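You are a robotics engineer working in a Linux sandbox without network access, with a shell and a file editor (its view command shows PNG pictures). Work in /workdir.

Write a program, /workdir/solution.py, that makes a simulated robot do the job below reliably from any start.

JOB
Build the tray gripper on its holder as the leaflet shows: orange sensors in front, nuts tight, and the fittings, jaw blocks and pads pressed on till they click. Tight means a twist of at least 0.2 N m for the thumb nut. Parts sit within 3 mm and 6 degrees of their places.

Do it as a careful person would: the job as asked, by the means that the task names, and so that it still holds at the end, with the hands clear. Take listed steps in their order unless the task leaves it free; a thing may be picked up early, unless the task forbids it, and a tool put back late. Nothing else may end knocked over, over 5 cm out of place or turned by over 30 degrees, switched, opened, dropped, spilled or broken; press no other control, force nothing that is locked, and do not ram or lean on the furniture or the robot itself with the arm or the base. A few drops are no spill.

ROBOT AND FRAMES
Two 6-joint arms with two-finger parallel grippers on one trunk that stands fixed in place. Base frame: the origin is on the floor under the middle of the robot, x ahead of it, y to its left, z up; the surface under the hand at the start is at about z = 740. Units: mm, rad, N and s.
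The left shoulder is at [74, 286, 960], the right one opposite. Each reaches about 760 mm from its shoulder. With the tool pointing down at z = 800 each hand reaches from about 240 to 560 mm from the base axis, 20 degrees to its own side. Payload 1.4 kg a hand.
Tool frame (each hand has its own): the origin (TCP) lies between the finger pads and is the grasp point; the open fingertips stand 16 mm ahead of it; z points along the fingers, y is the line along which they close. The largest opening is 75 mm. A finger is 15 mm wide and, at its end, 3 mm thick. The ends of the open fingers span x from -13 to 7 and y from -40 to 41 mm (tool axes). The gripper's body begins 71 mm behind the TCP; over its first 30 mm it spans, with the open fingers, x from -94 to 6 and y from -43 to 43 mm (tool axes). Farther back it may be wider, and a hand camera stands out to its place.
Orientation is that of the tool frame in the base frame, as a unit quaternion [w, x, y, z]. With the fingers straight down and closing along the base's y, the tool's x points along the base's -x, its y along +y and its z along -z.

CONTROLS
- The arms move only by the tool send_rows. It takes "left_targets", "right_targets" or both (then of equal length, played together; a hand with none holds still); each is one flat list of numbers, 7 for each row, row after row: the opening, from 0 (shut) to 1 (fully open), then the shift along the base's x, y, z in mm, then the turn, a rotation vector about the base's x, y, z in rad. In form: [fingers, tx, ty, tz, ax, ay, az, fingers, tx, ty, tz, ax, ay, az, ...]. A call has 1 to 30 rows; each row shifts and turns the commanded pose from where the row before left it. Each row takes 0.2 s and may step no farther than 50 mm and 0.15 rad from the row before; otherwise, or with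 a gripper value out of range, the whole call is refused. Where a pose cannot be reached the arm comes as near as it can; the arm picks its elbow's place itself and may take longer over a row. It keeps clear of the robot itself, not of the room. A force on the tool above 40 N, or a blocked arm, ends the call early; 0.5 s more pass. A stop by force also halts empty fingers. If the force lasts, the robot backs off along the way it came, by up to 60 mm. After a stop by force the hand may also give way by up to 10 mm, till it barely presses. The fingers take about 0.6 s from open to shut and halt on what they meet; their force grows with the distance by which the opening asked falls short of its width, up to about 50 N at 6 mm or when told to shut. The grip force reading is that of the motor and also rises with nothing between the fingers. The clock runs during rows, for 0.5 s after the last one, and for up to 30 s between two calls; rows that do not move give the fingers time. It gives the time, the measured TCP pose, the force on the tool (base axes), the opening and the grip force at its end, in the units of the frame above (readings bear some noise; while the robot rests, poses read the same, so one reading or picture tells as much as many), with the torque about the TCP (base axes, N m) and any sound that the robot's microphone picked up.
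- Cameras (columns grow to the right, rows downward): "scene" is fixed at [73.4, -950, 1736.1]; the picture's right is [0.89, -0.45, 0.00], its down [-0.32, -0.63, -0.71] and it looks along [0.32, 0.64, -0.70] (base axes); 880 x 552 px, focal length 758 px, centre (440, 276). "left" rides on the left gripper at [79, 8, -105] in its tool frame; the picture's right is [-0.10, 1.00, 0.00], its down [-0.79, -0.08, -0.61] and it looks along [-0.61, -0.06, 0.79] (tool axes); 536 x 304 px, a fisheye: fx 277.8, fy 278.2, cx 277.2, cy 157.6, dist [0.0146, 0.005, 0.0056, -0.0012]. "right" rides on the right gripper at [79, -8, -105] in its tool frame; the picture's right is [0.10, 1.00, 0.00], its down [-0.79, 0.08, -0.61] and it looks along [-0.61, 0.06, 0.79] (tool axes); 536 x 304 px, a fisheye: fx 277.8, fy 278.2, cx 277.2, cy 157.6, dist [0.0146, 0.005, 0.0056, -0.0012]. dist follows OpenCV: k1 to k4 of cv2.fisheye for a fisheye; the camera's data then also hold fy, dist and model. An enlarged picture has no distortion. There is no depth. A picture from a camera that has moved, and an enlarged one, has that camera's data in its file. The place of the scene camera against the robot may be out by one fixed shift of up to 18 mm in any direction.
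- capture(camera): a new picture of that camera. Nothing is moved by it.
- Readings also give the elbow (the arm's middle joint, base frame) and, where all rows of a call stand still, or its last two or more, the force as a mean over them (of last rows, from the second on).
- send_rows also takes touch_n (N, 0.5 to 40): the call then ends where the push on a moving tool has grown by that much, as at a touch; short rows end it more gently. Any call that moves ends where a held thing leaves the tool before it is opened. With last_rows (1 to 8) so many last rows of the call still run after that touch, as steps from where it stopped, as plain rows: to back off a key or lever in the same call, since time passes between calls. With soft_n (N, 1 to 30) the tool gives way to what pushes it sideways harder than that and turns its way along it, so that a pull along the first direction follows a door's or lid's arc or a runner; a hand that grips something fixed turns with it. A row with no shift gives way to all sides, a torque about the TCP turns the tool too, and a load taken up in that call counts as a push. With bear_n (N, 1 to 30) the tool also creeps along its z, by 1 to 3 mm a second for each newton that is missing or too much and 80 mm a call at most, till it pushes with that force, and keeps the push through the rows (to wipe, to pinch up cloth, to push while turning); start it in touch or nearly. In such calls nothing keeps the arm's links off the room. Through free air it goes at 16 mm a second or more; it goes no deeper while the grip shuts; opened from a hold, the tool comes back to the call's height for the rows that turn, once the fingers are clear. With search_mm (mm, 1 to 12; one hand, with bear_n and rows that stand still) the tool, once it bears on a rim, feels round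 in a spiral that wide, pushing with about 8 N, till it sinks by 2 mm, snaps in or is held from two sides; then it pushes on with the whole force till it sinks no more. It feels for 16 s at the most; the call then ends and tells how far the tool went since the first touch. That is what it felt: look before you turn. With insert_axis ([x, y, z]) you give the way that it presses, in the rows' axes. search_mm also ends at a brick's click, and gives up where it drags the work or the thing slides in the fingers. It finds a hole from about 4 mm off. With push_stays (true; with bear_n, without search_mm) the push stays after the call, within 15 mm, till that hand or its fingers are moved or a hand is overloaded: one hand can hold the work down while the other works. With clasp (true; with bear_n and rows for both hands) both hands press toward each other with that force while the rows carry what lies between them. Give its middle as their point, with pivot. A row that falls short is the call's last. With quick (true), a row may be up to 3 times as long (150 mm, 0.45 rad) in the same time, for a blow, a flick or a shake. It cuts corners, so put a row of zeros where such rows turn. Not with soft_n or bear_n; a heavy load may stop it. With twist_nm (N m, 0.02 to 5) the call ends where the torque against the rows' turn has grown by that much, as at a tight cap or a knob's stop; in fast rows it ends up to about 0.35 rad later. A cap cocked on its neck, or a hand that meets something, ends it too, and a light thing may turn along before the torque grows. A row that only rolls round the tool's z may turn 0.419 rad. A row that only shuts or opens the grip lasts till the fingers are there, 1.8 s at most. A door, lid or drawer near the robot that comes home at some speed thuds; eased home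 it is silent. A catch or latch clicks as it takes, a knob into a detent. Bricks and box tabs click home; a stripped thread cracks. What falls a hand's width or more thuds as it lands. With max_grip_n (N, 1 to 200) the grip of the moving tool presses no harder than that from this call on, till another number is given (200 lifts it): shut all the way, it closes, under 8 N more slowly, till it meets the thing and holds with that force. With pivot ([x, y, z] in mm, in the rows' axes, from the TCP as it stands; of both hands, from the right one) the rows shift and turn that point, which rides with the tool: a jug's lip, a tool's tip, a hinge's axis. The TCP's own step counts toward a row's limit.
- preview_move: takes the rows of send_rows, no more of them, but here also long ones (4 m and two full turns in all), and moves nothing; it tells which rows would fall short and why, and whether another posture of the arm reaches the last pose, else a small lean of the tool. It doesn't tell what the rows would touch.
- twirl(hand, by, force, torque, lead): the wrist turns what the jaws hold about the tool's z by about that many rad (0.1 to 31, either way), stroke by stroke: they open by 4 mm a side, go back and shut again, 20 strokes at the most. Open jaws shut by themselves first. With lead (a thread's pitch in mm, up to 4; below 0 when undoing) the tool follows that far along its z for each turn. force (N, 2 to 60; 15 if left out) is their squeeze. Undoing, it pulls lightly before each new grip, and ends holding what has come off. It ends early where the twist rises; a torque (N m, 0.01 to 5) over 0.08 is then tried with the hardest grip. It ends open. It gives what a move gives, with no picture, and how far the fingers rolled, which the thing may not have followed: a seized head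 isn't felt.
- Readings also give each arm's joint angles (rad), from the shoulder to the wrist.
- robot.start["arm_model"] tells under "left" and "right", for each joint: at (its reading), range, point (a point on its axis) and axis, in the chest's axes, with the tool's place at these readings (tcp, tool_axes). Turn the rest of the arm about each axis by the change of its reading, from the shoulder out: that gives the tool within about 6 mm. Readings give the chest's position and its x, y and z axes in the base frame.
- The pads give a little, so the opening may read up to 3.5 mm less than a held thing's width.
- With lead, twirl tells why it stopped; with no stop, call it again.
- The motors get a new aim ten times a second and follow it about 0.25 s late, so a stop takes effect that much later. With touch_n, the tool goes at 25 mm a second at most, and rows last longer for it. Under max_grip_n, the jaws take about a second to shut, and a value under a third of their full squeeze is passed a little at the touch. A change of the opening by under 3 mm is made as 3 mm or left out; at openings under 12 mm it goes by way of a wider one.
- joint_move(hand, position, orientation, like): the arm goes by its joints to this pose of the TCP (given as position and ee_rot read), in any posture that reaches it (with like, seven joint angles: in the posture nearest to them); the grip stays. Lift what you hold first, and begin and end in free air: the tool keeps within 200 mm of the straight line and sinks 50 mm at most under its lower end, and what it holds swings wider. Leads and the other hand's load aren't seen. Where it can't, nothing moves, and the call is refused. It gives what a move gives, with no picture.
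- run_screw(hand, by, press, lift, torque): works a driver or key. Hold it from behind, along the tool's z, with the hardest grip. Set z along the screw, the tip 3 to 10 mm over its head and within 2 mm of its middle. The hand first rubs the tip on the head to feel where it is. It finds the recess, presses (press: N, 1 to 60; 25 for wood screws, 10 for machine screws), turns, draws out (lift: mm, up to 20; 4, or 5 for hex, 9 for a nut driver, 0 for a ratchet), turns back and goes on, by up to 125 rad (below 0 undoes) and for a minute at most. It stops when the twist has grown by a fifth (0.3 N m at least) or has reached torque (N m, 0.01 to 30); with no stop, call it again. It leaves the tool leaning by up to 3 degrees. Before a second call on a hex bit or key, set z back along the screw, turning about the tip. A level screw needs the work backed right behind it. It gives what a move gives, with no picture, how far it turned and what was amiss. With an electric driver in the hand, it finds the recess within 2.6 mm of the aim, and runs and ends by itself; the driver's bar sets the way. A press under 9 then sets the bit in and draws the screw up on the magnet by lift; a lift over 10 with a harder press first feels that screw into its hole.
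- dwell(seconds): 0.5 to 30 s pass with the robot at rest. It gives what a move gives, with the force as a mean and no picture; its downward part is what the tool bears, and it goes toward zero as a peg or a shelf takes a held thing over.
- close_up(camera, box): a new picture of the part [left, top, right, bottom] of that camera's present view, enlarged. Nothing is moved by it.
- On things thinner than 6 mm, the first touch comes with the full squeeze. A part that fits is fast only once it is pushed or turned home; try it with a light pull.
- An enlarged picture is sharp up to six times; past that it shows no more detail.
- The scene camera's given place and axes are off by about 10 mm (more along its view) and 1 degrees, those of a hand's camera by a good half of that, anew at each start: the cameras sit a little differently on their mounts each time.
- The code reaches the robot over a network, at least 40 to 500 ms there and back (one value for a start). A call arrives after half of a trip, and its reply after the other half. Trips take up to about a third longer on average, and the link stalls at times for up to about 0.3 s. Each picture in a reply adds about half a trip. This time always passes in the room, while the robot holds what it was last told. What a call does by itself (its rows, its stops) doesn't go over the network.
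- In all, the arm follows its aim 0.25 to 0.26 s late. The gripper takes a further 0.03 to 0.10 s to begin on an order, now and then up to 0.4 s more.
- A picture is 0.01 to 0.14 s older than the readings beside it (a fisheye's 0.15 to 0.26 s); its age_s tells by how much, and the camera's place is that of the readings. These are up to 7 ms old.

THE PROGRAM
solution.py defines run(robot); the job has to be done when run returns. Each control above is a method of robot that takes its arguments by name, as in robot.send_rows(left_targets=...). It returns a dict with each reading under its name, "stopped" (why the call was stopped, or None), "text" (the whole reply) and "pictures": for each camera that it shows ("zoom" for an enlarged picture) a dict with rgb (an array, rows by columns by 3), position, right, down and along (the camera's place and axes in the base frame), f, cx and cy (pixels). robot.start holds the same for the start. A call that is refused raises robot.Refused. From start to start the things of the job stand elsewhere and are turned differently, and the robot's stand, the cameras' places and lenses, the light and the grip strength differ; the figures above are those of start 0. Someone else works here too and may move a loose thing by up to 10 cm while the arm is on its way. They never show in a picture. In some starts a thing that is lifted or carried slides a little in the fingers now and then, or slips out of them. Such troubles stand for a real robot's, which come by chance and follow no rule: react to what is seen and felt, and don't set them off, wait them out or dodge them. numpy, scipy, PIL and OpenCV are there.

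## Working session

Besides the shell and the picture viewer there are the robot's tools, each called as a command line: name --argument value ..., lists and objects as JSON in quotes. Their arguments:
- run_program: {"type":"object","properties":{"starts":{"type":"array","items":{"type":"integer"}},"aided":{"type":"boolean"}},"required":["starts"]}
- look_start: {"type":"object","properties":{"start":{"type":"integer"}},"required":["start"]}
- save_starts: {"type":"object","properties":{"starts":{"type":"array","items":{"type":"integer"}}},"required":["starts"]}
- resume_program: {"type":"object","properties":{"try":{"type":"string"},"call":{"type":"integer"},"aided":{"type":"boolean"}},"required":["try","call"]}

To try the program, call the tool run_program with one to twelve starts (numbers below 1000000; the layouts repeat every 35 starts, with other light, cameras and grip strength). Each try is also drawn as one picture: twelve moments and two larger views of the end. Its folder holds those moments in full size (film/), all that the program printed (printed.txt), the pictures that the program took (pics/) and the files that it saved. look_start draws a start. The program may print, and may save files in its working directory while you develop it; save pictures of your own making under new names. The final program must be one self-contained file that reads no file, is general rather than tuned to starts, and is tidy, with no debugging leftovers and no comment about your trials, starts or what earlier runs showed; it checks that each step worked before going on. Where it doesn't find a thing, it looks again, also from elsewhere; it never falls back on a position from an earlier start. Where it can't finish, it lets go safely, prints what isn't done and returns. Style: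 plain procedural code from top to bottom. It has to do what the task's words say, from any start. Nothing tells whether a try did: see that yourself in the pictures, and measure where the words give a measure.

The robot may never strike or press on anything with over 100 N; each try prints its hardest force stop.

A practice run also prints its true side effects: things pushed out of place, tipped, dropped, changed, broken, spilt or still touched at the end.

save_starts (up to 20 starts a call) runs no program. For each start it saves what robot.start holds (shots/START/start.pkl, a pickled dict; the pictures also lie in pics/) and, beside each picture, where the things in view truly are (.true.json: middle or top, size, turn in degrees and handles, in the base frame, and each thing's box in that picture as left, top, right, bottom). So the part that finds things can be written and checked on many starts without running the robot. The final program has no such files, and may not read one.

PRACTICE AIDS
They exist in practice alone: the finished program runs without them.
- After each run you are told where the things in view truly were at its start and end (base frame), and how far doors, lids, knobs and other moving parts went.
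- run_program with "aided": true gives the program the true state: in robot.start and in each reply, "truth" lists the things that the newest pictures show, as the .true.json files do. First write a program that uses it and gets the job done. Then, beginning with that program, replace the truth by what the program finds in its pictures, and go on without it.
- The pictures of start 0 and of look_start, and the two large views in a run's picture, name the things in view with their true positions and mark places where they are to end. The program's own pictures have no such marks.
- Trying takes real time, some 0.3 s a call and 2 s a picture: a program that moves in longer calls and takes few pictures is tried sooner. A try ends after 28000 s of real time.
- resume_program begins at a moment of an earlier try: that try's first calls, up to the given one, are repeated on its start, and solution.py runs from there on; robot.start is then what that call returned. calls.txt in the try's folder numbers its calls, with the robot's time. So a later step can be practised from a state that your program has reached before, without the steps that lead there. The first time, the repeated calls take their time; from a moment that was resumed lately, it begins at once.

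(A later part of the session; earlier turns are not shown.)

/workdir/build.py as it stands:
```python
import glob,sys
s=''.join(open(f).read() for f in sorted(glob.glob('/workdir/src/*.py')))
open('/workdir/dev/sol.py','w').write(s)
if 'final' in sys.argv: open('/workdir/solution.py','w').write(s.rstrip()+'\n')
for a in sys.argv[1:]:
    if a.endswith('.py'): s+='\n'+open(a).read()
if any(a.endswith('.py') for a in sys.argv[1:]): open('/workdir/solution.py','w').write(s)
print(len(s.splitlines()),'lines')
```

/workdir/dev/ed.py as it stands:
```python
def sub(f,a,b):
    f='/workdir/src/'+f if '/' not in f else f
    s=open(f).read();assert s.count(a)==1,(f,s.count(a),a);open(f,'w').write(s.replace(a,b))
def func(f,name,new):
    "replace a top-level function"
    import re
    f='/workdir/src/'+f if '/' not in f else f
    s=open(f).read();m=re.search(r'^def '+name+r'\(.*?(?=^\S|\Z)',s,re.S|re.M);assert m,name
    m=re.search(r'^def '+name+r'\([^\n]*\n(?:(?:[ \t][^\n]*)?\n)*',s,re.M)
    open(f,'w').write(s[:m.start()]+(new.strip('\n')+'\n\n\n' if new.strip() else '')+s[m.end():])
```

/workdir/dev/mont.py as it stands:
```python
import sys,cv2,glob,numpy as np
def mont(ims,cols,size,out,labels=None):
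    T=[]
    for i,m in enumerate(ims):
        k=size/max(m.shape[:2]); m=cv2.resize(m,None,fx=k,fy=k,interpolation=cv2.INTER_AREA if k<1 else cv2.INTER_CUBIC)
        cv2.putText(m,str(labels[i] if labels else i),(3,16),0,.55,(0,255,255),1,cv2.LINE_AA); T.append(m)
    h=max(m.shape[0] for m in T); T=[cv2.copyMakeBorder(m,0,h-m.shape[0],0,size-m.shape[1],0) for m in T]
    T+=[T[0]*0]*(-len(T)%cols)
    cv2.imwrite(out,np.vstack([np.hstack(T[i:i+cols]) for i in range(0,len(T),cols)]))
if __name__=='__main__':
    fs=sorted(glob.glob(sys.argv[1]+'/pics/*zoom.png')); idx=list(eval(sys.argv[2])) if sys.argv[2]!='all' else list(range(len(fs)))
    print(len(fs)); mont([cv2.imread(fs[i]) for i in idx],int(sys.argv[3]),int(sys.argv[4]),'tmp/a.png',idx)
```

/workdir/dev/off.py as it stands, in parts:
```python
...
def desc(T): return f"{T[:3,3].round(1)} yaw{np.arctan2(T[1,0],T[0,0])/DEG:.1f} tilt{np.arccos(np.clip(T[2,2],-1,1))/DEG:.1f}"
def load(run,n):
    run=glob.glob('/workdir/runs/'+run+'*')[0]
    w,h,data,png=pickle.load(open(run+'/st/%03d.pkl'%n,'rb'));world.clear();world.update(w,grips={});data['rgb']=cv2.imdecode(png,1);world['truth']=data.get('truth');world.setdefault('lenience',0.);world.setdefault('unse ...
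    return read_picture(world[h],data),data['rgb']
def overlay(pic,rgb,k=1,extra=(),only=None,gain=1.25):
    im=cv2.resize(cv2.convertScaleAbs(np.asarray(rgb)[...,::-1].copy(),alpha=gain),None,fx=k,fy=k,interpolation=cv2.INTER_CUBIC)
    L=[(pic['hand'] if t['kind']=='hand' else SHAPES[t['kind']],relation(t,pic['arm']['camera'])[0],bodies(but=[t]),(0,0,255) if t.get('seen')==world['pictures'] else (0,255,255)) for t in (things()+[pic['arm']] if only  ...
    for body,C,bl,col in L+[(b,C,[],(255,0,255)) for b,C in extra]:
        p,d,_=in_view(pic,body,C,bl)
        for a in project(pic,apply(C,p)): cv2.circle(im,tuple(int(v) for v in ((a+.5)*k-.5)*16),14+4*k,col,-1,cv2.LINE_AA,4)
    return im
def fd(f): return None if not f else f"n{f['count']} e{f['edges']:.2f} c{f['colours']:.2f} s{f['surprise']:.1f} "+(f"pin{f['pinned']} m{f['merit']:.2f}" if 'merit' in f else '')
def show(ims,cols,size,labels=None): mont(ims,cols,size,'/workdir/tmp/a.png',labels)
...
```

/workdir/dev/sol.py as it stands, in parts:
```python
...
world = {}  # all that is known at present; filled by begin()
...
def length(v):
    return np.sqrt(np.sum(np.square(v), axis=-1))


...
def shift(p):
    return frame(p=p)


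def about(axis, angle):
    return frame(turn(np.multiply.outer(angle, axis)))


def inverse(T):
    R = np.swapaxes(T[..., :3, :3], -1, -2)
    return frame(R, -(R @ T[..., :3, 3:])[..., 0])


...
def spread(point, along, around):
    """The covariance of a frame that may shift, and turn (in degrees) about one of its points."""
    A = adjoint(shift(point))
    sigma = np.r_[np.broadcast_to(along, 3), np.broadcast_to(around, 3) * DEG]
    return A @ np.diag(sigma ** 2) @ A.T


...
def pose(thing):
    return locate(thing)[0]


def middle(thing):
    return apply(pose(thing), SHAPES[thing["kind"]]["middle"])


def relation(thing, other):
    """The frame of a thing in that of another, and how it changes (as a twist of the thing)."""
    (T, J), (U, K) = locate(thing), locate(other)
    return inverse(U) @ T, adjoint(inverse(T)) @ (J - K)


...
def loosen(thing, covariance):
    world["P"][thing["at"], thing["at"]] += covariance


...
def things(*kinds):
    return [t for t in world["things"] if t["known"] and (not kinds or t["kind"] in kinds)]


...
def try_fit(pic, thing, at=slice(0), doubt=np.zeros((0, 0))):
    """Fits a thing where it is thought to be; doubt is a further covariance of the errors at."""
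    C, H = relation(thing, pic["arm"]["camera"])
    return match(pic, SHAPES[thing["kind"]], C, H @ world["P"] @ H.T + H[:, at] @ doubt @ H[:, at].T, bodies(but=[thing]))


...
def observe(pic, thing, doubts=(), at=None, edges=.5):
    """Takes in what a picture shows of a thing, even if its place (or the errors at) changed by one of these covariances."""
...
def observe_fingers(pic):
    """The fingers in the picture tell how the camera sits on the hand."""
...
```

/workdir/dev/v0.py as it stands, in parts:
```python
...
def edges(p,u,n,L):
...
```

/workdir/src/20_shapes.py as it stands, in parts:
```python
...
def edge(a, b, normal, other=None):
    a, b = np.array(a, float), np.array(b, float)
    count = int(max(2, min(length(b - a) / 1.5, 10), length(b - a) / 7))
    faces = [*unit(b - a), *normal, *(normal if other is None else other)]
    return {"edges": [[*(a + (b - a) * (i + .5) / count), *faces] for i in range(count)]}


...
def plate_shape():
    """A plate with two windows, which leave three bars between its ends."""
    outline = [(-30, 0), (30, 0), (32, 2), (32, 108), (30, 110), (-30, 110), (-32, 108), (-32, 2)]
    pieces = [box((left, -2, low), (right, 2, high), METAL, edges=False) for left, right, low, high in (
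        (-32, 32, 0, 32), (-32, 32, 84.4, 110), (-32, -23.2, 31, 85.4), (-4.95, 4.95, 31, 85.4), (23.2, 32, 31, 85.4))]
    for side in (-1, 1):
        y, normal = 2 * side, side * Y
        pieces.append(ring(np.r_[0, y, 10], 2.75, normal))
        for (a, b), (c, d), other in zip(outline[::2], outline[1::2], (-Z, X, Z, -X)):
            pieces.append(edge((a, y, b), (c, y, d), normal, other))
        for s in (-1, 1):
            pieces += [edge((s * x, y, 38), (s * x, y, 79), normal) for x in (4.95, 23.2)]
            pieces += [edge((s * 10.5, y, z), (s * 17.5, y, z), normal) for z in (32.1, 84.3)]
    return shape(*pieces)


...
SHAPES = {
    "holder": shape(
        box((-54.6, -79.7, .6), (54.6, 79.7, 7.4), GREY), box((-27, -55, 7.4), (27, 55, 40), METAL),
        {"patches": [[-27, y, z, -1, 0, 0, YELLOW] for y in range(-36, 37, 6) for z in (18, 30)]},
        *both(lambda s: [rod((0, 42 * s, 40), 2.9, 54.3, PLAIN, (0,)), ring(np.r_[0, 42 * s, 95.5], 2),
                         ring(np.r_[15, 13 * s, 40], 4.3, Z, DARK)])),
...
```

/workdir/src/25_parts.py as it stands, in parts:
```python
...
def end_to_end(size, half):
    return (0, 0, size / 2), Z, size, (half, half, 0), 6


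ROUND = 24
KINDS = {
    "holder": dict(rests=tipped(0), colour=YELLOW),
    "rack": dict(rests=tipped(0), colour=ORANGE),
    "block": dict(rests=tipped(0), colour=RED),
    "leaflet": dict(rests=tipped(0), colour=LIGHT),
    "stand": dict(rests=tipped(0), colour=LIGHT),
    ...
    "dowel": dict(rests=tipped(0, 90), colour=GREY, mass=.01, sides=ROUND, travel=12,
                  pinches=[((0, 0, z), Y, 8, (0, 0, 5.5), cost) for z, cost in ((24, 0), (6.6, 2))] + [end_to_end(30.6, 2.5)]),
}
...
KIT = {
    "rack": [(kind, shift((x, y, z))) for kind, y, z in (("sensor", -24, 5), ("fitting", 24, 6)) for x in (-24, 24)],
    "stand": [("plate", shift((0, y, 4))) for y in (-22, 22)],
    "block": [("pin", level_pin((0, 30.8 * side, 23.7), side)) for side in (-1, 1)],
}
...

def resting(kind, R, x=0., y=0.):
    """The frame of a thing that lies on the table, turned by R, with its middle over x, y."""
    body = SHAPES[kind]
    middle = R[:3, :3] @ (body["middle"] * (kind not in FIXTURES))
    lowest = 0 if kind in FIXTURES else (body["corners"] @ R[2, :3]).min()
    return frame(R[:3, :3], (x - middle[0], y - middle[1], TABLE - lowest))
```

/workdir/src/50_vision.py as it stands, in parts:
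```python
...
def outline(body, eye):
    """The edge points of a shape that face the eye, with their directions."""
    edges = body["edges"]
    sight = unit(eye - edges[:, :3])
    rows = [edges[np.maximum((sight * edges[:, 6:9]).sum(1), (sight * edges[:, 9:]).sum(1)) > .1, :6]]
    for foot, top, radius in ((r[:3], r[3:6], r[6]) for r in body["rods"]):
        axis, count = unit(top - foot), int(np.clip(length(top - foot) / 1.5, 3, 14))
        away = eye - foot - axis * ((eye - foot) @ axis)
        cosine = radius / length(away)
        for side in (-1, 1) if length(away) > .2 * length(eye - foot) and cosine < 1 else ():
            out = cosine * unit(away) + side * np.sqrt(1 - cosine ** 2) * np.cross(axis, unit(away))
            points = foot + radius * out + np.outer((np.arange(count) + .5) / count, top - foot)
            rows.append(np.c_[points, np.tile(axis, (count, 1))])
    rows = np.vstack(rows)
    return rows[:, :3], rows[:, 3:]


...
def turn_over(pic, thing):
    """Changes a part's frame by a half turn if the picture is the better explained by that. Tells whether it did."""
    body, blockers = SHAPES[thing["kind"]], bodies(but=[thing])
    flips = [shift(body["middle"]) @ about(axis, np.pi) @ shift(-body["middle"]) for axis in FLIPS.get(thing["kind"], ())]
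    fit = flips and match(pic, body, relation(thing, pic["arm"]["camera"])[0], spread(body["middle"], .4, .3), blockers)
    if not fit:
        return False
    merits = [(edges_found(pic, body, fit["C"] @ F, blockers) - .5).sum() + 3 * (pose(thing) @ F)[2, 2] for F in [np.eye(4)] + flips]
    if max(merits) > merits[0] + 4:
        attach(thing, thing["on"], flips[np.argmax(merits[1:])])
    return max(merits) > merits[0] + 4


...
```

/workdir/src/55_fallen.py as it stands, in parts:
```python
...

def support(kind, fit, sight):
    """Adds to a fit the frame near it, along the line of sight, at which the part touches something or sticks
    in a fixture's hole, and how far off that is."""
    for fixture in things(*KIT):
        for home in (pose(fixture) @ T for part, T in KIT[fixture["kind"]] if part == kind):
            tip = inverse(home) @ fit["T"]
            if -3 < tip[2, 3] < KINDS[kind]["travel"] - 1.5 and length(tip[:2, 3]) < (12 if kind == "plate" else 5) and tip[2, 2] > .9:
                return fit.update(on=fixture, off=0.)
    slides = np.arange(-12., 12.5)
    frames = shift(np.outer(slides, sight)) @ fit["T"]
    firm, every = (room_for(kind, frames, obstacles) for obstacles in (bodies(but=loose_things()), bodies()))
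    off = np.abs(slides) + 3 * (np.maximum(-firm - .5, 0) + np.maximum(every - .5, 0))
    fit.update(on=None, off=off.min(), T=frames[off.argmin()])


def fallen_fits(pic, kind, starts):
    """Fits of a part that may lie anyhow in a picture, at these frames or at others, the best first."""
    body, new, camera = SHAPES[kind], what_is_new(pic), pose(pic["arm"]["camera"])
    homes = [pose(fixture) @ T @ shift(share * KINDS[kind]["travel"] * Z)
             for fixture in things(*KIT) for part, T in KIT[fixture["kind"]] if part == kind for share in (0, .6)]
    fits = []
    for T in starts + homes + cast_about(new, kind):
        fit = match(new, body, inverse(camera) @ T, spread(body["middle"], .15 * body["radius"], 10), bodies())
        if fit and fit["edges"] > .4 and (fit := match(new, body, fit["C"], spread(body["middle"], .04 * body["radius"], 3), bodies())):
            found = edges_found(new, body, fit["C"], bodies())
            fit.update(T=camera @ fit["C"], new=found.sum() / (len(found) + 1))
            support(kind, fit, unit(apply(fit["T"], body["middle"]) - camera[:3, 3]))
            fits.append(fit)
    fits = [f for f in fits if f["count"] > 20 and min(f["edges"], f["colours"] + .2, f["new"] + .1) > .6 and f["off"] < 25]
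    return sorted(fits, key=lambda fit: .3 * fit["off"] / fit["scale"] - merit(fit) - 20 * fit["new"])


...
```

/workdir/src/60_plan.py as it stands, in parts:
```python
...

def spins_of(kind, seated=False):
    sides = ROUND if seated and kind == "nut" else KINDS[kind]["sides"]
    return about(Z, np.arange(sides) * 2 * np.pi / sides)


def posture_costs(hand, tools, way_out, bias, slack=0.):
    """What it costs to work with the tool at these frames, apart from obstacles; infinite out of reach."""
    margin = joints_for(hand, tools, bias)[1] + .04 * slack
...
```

View /workdir/tmp/a.png

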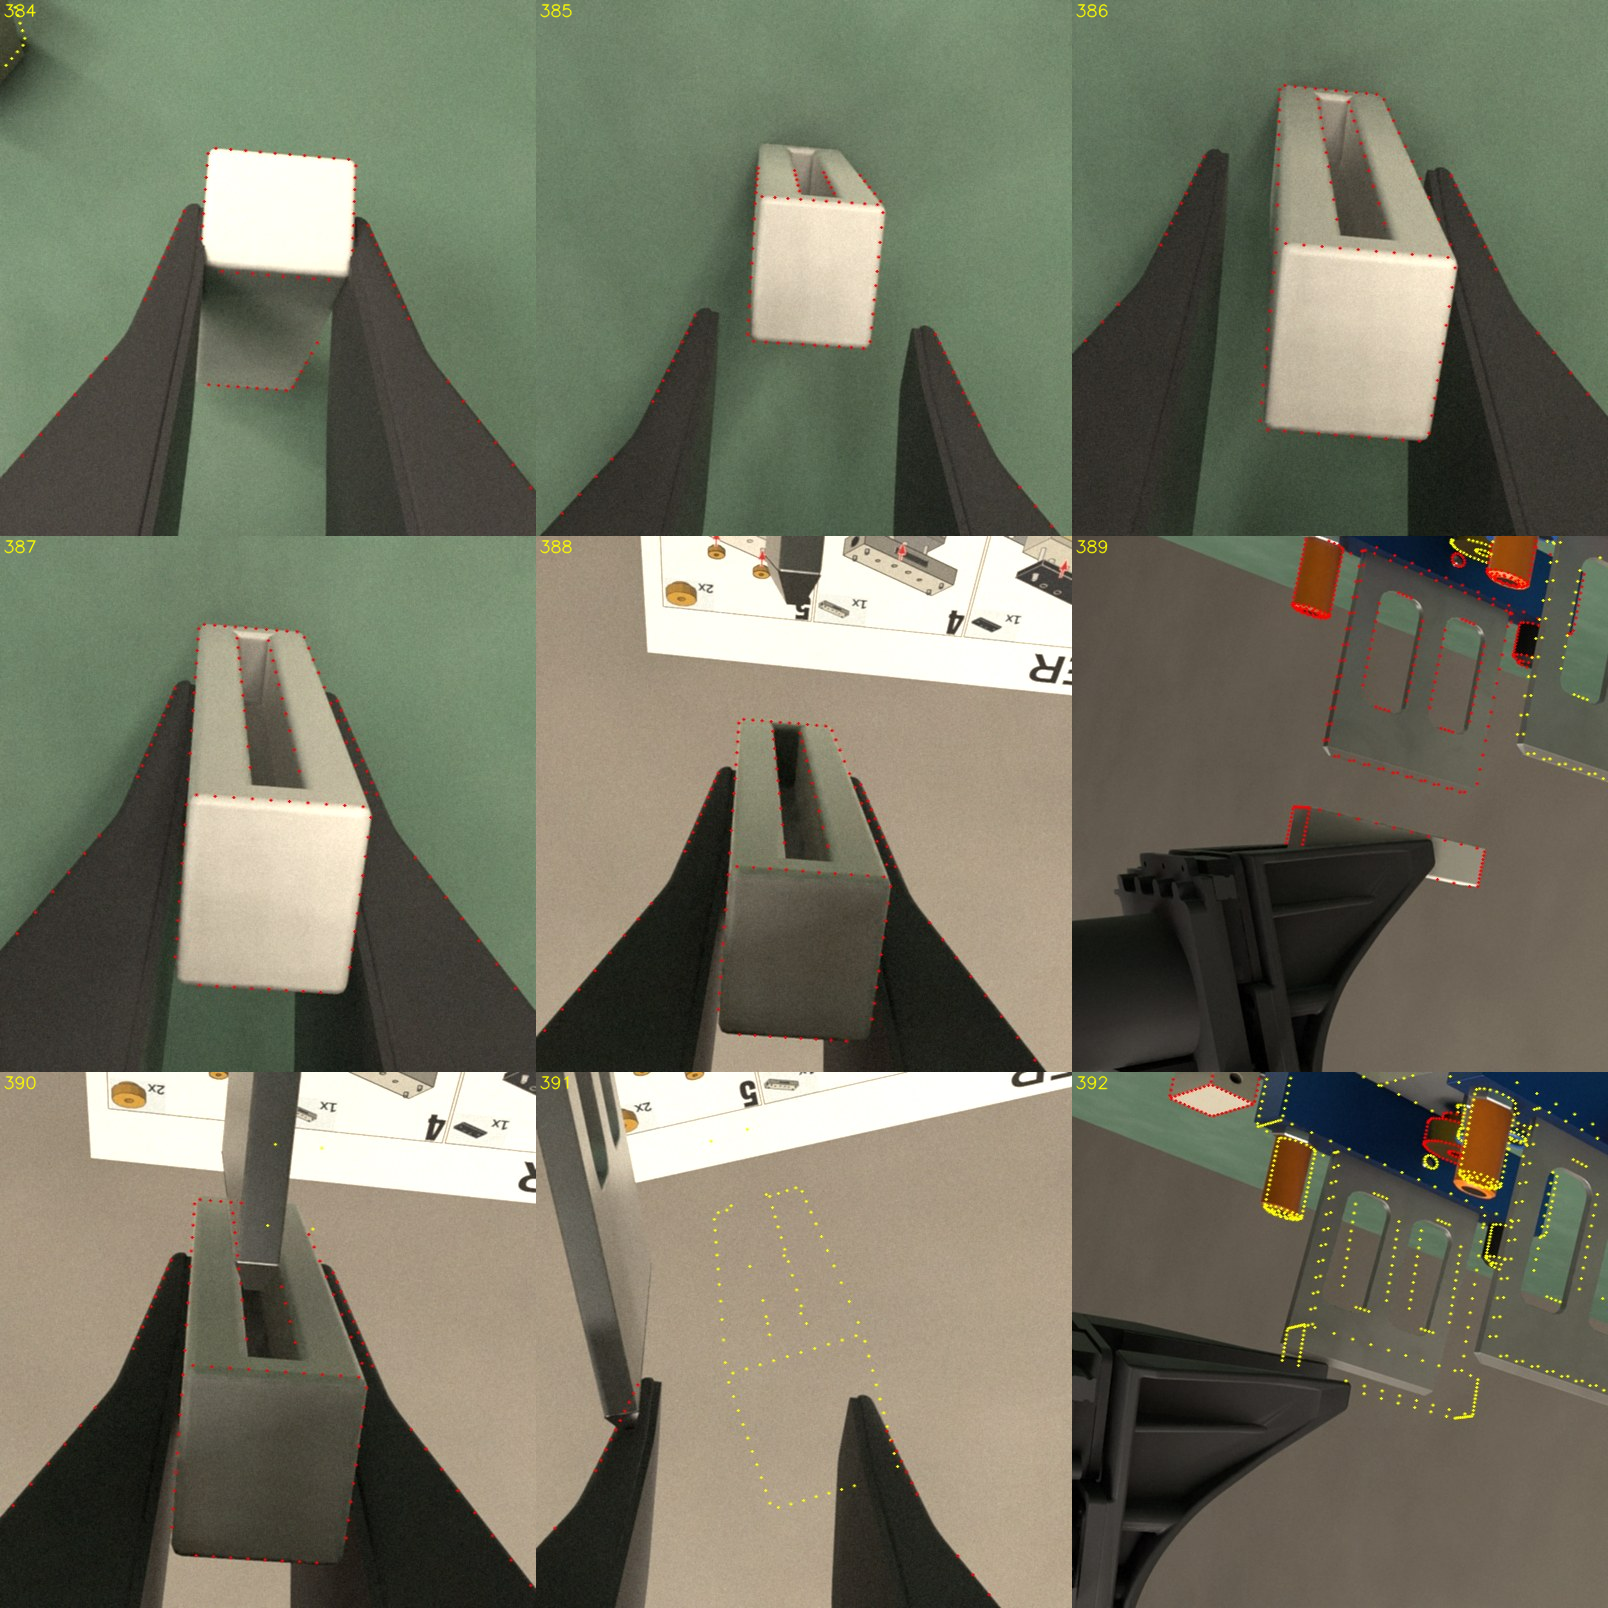

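```bash
cd /workdir; for r in runs/019* runs/02*; do python3 dev/sm.py $(basename $r) 2>/dev/null | grep -E "find_mouth|FEEL" | sed -E "s/^([a-z]+ c[0-9]+).*\[([lr] t[^]]*)\]( [^[]*(find_mouth|FEEL)[^[]*).*/$(basename $r) \1 [\2] \3/" | cut -c1-260; done; echo; cat dev/sm.py | head -50
```

```text
019_start2 head c133 [l t18s0>t18s0]  L40.0 p28.4 L27.4 p27.4 FEEL p-1.0 @
019_start3 fitting c330 [r t18s0>t18s0]  L11.0 L12.2 L11.0 L11.3 L12.0 L11.3 L11.9 !find_mouth(c378) p11.7 L11.2 p11.5 FEEL p11.7 L11.1 p12.3 !slide_in(c387) L10.8 L5.95 p0.89 L-0.0 L-0.0 <snap> L-2.8 @
020_start4 head c123 [r t18s0>t18s0]  L46.8 L39.9 p29.5 L28.5 p28.7 FEEL p-0.1 @
020_start4 fitting c301 [r t9s1>t9s0]  L10.5 L10.5 L10.3 L10.5 L11.8 L10.3 L9.06 L12.7 !find_mouth(c352) p10.9 L10.7 p11.0 FEEL p10.5 L10.3 p10.5 !slide_in(c361) L8.13 p1.13 L0.32 L-0.3 <snap> L-2.1 @
020_start4 buffer c507 [r t45s0>t45s0]  L11.0 L11.5 L13.8 L13.5 L13.6 L13.6 L12.5 L13.1 !find_mouth(c563) p13.3 L13.0 p14.0 FEEL p1.02 @
020_start9 adapter c80 [l t18s0>t18s0]  L50.8 p40.0 L39.7 p39.2 FEEL p0.59 @
020_start9 head c108 [l t9s0>t9s0]  L46.0 L46.6 L46.0 L45.7 L38.1 p29.6 L29.0 p29.5 FEEL p0.58 @
020_start9 pin c608 [r t-9s0>t-18s15]  !check_load(c619) L18.2 p7.63 L6.03 p6.48 FEEL p-0.8 GO_AND_SEE @
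020_start9 pin c636 [r t-1s0>t45s45]  !check_load(c647) !check_load(c649) L21.0 p9.47 L7.35 p7.6 <pop> FEEL <T : pop> p0.83 @
020_start9 pad c663 [r t18s0>t18s2]  L11.1 L10.9 L10.3 L11.4 L10.5 L10.3 L10.3 L11.0 !find_mouth(c713) p11.3 L10.7 p11.3 FEEL <snap> p-0.3 @
021_start0 adapter c120 [l t18s0>t18s0]  L50.6 p39.9 L39.0 p39.5 FEEL p-0.8 @
021_start1 dowel c39 [r t27s0>t27s0]  !check_load(c68) L8.41 p2.56 L0.12 p2.26 FEEL p1.24 @
021_start1 adapter c135 [l t9s0>t9s0]  L49.4 p39.3 L39.0 p38.8 FEEL p-0.7 @
021_start7 pad c852 [r t18s0>t18s0]  L7.74 L10.2 L10.3 L9.81 L10.7 L10.4 L8.97 L9.88 !find_mouth(c932) p9.94 L10.4 p9.6 FEEL p-0.0 L-0.5 <snap> L-1.5 @
022_start12 head c214 [l t27s0>t27s0]  L40.4 p29.0 L28.4 p28.5 FEEL p0.01 @
022_start12 pad c1063 [r t37s1>t36s2]  L9.99 L10.6 L9.96 L10.5 L9.03 L9.49 L11.3 L7.96 !find_mouth(c1130) p0.95 L0.62 <snap> L-2.1 @
022_start14 pad c1146 [l t36s0>t36s0]  L10.7 L10.6 L9.81 L9.6 L10.0 L9.49 L9.65 L10.2 !find_mouth(c1571) p9.56 L10.3 p10.2 FEEL p10.9 L10.1 p12.8 !slide_in(c1580) L10.4 L9.44 L9.41 L11.1 L9.69 L10.3 L9.76 L9.83 !find_mouth(c1623) p9.76 L9.73 p10.4 FEEL p9.37 L

# one line per step: python3 dev/sm.py RUN... 
import sys,glob,re
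for run in sys.argv[1:]:
  for d in sorted(glob.glob('/workdir/runs/'+run+'*')):
    print('==',d.split('/')[-1]);out='';t0=0;pic=0;bad=False;kind=''
    for l in open(d+'/log.txt'):
        w=l.split()
        if len(w)<4 or not w[1].startswith('c'):
            if 'Error' in l: out+=' !!'+l.strip()
            continue
        if 'DROPPED' in l: out+=' ***DROP';continue
        if w[2]=='PIC': pic=w[3]
        if 'heard' in l and w[2].startswith('send'): out+=' <'+re.search(r"'heard': '([^']*)",l).group(1)+'>'
        if 'heard' in l and w[2]=='TEXT' and 'heard: snap' not in l: out+=' <T '+l.split('heard')[1][:25].strip()+'>'
        if 'search_mm' in l: out+=' FEEL'
        if w[2].startswith('send') and re.search(r'row \d+:|stopped',l) and 'TOUCH' not in l and 'search_mm' not in l and 'twist_nm' not in l: out+=' STOP('+w[1]+' '+l.split('gap')[1][10:70].strip()+')'
        if w[2]=='>':
            if w[3]=='fit_part': kind=w[4];t0=float(w[0]);out=f'{w[4]} {w[1]} p{pic}:'
            if w[3] in('forget','put_away','press_on_top','go_and_see','nudge'): out+=' '+w[3].upper()+('('+w[4]+' '+w[1]+')' if w[3]=='forget' else '')
        if w[2]=='<':
            f,r=w[3],w[4] if len(w)>4 else ''
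            if f=='next_leg': out+=' NONE' if r=='None' else ' ['+re.sub(r'.*cost(\S+) (\w)\w* w\S+ sl(\S+) sk(\S+) (\S+) (final)?.*',lambda m:f"{m[2]} {m[5]}{' sl'+m[3] if m[3]!='0' else ''}{' sk'+m[4] if m[4] not in('0','-0') else ''}{'' if m[6] else ' LAY'}",l.strip())+']'
            elif f=='lean_in': out+=' L'+r[:4]
            elif f=='push_in': out+=' p'+r[:4]
            elif f=='find_on_seat': out+=' @'+re.sub(r'\s+',' ',l.split(r,1)[1].strip()).replace('[ ','[').replace(' yaw',' y').replace(' tilt',' t')+('' if r=='True' else ' NOTSEEN')
            elif f=='settle' and kind: out+=' FOUND'
            elif f=='find_fallen': out+=' FALLEN' if r=='True' else ' -'
            elif f=='survey': print('survey',w[0],'p',pic,out);out=''
            elif f=='fit_part': print(out,'' if r=='True' else 'FAILED',f'{float(w[0])-t0:.0f}s');out=''
            elif r in('False','None') and f not in('forget','settle','press_on_top','fit_part','inspect_for','straighten'): out+=f' !{f}({w[1]})'
        if w[2]=='missing': print(out,l.split(None,2)[2].strip(),w[0]+'s')
```

```bash
cd /workdir/dev
cat > /tmp/p2.py <<'E'
from ed import *
# dowel symmetry
sub('25_parts.py','''pinches=[((0, 0, z), Y, 8, (0, 0, 5.5), cost) for z, cost in ((24, 0), (6.6, 2))] + [end_to_end(30.6, 2.5)]),''',
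 '''pinches=[((0, 0, 24), Y, 8, (0, 0, 5.5), 0), end_to_end(30.6, 2.5)]),''')
func('60_plan.py','spins_of','''
def spins_of(kind, seated=False):
    """The turns that leave a part the same. A loose dowel is also the same end for end."""
    sides = ROUND if seated and kind == "nut" else KINDS[kind]["sides"]
    spins = about(Z, np.arange(sides) * 2 * np.pi / sides)
    return np.concatenate([spins, half_turn(kind, X) @ spins]) if kind == "dowel" and not seated else spins
''')
sub('25_parts.py','''def resting(kind,''','''def half_turn(kind, axis):
    return shift(SHAPES[kind]["middle"]) @ about(axis, np.pi) @ shift(-SHAPES[kind]["middle"])


def resting(kind,''')
sub('50_vision.py','''[shift(body["middle"]) @ about(axis, np.pi) @ shift(-body["middle"]) for axis in''','''[half_turn(thing["kind"], axis) for axis in''')
# seats as homes
sub('55_fallen.py','''def support(kind, fit, sight):
    """Adds to a fit the frame near it, along the line of sight, at which the part touches something or sticks
    in a fixture's hole, and how far off that is."""
    for fixture in things(*KIT):
        for home in (pose(fixture) @ T for part, T in KIT[fixture["kind"]] if part == kind):
            tip = inverse(home) @ fit["T"]
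            if -3 < tip[2, 3] < KINDS[kind]["travel"] - 1.5 and length(tip[:2, 3]) < (12 if kind == "plate" else 5) and tip[2, 2] > .9:
                return fit.update(on=fixture, off=0.)
''','''def holes_for(kind):
    """Where a part may stick after a fall: in a fixture, or in the seat that is being worked on. Gives things and frames."""
    holes = [(fixture, pose(fixture) @ T) for fixture in things(*KIT) for part, T in KIT[fixture["kind"]] if part == kind]
    return holes + [(s["on"], pose(s["on"]) @ s["seat"]) for s in world["steps"] if s["kind"] == kind and "seat" in s and not s["part"]]


def support(kind, fit, sight):
    """Adds to a fit the frame near it, along the line of sight, at which the part touches something or sticks
    in a hole, and how far off that is."""
    for holder, home in holes_for(kind):
        tip = inverse(home) @ fit["T"]
        if -3 < tip[2, 3] < KINDS[kind]["travel"] - 1.5 and length(tip[:2, 3]) < (12 if kind == "plate" else 5) and tip[2, 2] > .9:
            return fit.update(on=holder, off=0.)
''')
sub('55_fallen.py','''    homes = [pose(fixture) @ T @ shift(share * KINDS[kind]["travel"] * Z)
             for fixture in things(*KIT) for part, T in KIT[fixture["kind"]] if part == kind for share in (0, .6)]
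''','''    homes = [T @ shift(share * KINDS[kind]["travel"] * Z) for _, T in holes_for(kind) for share in (0, .6)]
''')
# plate's top edges
sub('20_shapes.py','''            pieces += [edge((s * 10.5''','''            pieces.append(edge((s * 32, y, 84), (s * 32, y, 108), normal, s * X))
            pieces += [edge((s * 10.5''')
sub('20_shapes.py','''(32, 2), (32, 108), (30, 110), (-30, 110), (-32, 108), (-32, 2)]''','''(32, 2), (32, 84), (30, 110), (-30, 110), (-32, 84), (-32, 2)]''')
E
PYTHONPATH=. python3 /tmp/p2.py; cd ..; python3 build.py dev/hook.py; for r in 020_start9 021_start7 022_start12 022_start10 021_start0 022_start14; do echo $r $(grep -E "PIC|> find_mouth .* pad" runs/$r/log.txt | grep -B1 find_mouth | grep PIC | awk '{print $4}' | head -3); done
```

```text
2553 lines
020_start9 172 179
021_start7 382
022_start12 356 369
022_start10 390 426
021_start0 307
022_start14 376 397 400
```

```bash
cd /workdir/dev; cat > t4.py <<'E'
from off import *
ims=[]
for run,n in (('021_start7',382),('022_start12',356),('022_start12',369),('022_start10',390),('022_start10',426),('021_start0',307),('022_start14',376),('022_start14',397)):
    pic,rgb=load(run,n);observe_fingers(pic);pad=pic['arm']['holds'];observe(pic,pad)
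    t=min(things('plate'),key=lambda t:length(middle(t)-middle(pad)));b=relation(pad,t)[0]
    loosen(t,spread(np.zeros(3),0,(1,0,0)))
    f=try_fit(pic,t);ok=observe(pic,t);print(run,n,fd(f),ok,desc(b),'->',desc(relation(pad,t)[0]))
    ims.append(overlay(pic,rgb,1,[],[t,pad]))
show(ims,4,500)
E
python3 t4.py
```

```text
021_start7 382 n17 e0.71 c1.00 s3.3  False [  0.6  -0.4 114.2] yaw-179.8 tilt0.3 -> [  0.6  -0.4 114.2] yaw-179.8 tilt0.3
022_start12 356 n17 e0.82 c1.00 s3.0  False [  0.1  -1.4 113.5] yaw-0.2 tilt0.2 -> [  0.1  -1.4 113.5] yaw-0.2 tilt0.2
022_start12 369 n23 e0.87 c1.00 s6.5  False [  0.7   0.8 115.9] yaw-179.9 tilt0.5 -> [  0.7   0.8 115.9] yaw-179.9 tilt0.5
022_start10 390 n12 e1.00 c1.00 s1.8  False [ -0.6  -0.3 115.7] yaw0.2 tilt0.4 -> [ -0.6  -0.3 115.7] yaw0.2 tilt0.4
022_start10 426 n18 e1.00 c1.00 s2.2  True [ -0.6   1.  111.8] yaw0.1 tilt0.4 -> [ -0.5  -1.4 111.9] yaw0.1 tilt1.3
021_start0 307 n18 e0.50 c1.00 s1.2  False [ -0.6   0.4 113.6] yaw-0.2 tilt0.1 -> [ -0.6   0.4 113.6] yaw-0.2 tilt0.1
022_start14 376 n16 e1.00 c1.00 s0.3  True [  0.4  -0.6 112. ] yaw0.2 tilt0.2 -> [  0.4  -1.  112. ] yaw0.2 tilt0.1
022_start14 397 n19 e0.84 c1.00 s0.4  True [ -0.6   0.3 111. ] yaw0.1 tilt0.6 -> [ -0.6   1.1 111. ] yaw0.0 tilt0.6
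```

View /workdir/tmp/a.png

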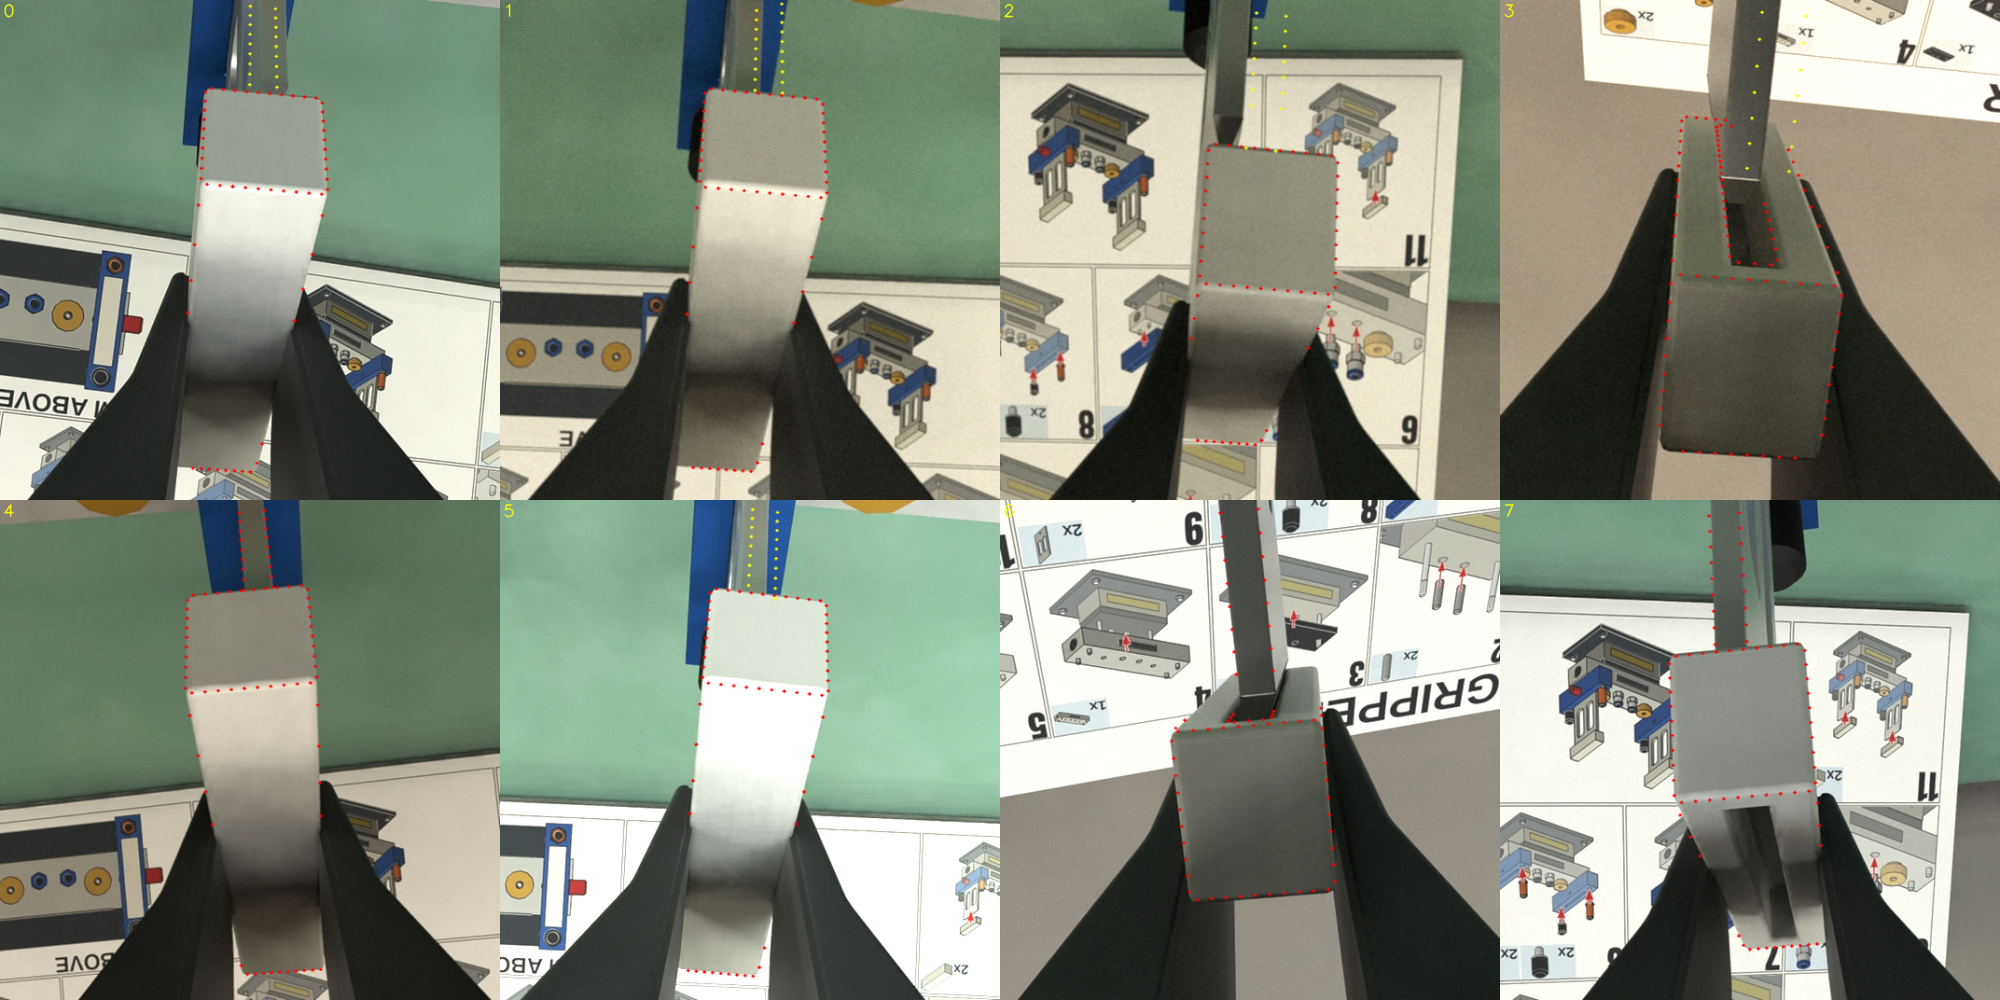

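```bash
cd /workdir/dev; cat > /tmp/p3.py <<'E'
from ed import *
sub('20_shapes.py','''            pieces.append(edge((s * 32, y, 84), (s * 32, y, 108), normal, s * X))
''','''            pieces += [edge((s * 32, y, z), (s * 32, y, z + 20), normal, s * X) for z in (68, 88)]
''')
sub('20_shapes.py','''(32, 2), (32, 84), (30, 110), (-30, 110), (-32, 84), (-32, 2)]''','''(32, 2), (32, 68), (30, 110), (-30, 110), (-32, 68), (-32, 2)]''')
sub('50_vision.py','''(sight * edges[:, 9:]).sum(1)) > .1, :6]]''','''(sight * edges[:, 9:]).sum(1)) > .04, :6]]''')
E
PYTHONPATH=. python3 /tmp/p3.py; cd ..; python3 build.py dev/hook.py; cd dev; sed -i 's/ims.append(overlay(pic,rgb,1,\[\],\[t,pad\]))/ims.append(overlay(pic,rgb,1,[(SHAPES["plate"],f["C"])] if f else [],[pad]))/; s/(1,0,0)/(1.2,0,0)/' t4.py; python3 t4.py
```

```text
2553 lines
021_start7 382 n20 e0.65 c1.00 s1.6  False [  0.6  -0.4 114.2] yaw-179.8 tilt0.3 -> [  0.6  -0.4 114.2] yaw-179.8 tilt0.3
022_start12 356 n22 e0.86 c1.00 s2.5  True [  0.1  -1.4 113.5] yaw-0.2 tilt0.2 -> [  0.1   2.1 113.5] yaw-0.2 tilt1.7
022_start12 369 n26 e0.69 c1.00 s5.3  True [  0.7   0.8 115.9] yaw-179.9 tilt0.5 -> [  0.5   6.2 115.9] yaw-179.9 tilt2.3
022_start10 390 n19 e0.79 c1.00 s1.7  True [ -0.6  -0.3 115.7] yaw0.2 tilt0.4 -> [ -0.7   2.4 115.8] yaw0.2 tilt1.1
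022_start10 426 n22 e1.00 c1.00 s2.0  True [ -0.6   1.  111.8] yaw0.1 tilt0.4 -> [ -0.5  -1.5 111.9] yaw0.1 tilt1.4
021_start0 307 n22 e0.55 c1.00 s1.0  False [ -0.6   0.4 113.6] yaw-0.2 tilt0.1 -> [ -0.6   0.4 113.6] yaw-0.2 tilt0.1
022_start14 376 n20 e1.00 c1.00 s0.2  True [  0.   -0.8 111.6] yaw0.1 tilt0.7 -> [  0.   -1.1 111.6] yaw0.1 tilt0.6
022_start14 397 n50 e0.78 c1.00 s5.2  True [ -0.6   0.3 111. ] yaw0.1 tilt0.6 -> [ -0.9   1.  111.1] yaw-0.2 tilt1.1
```

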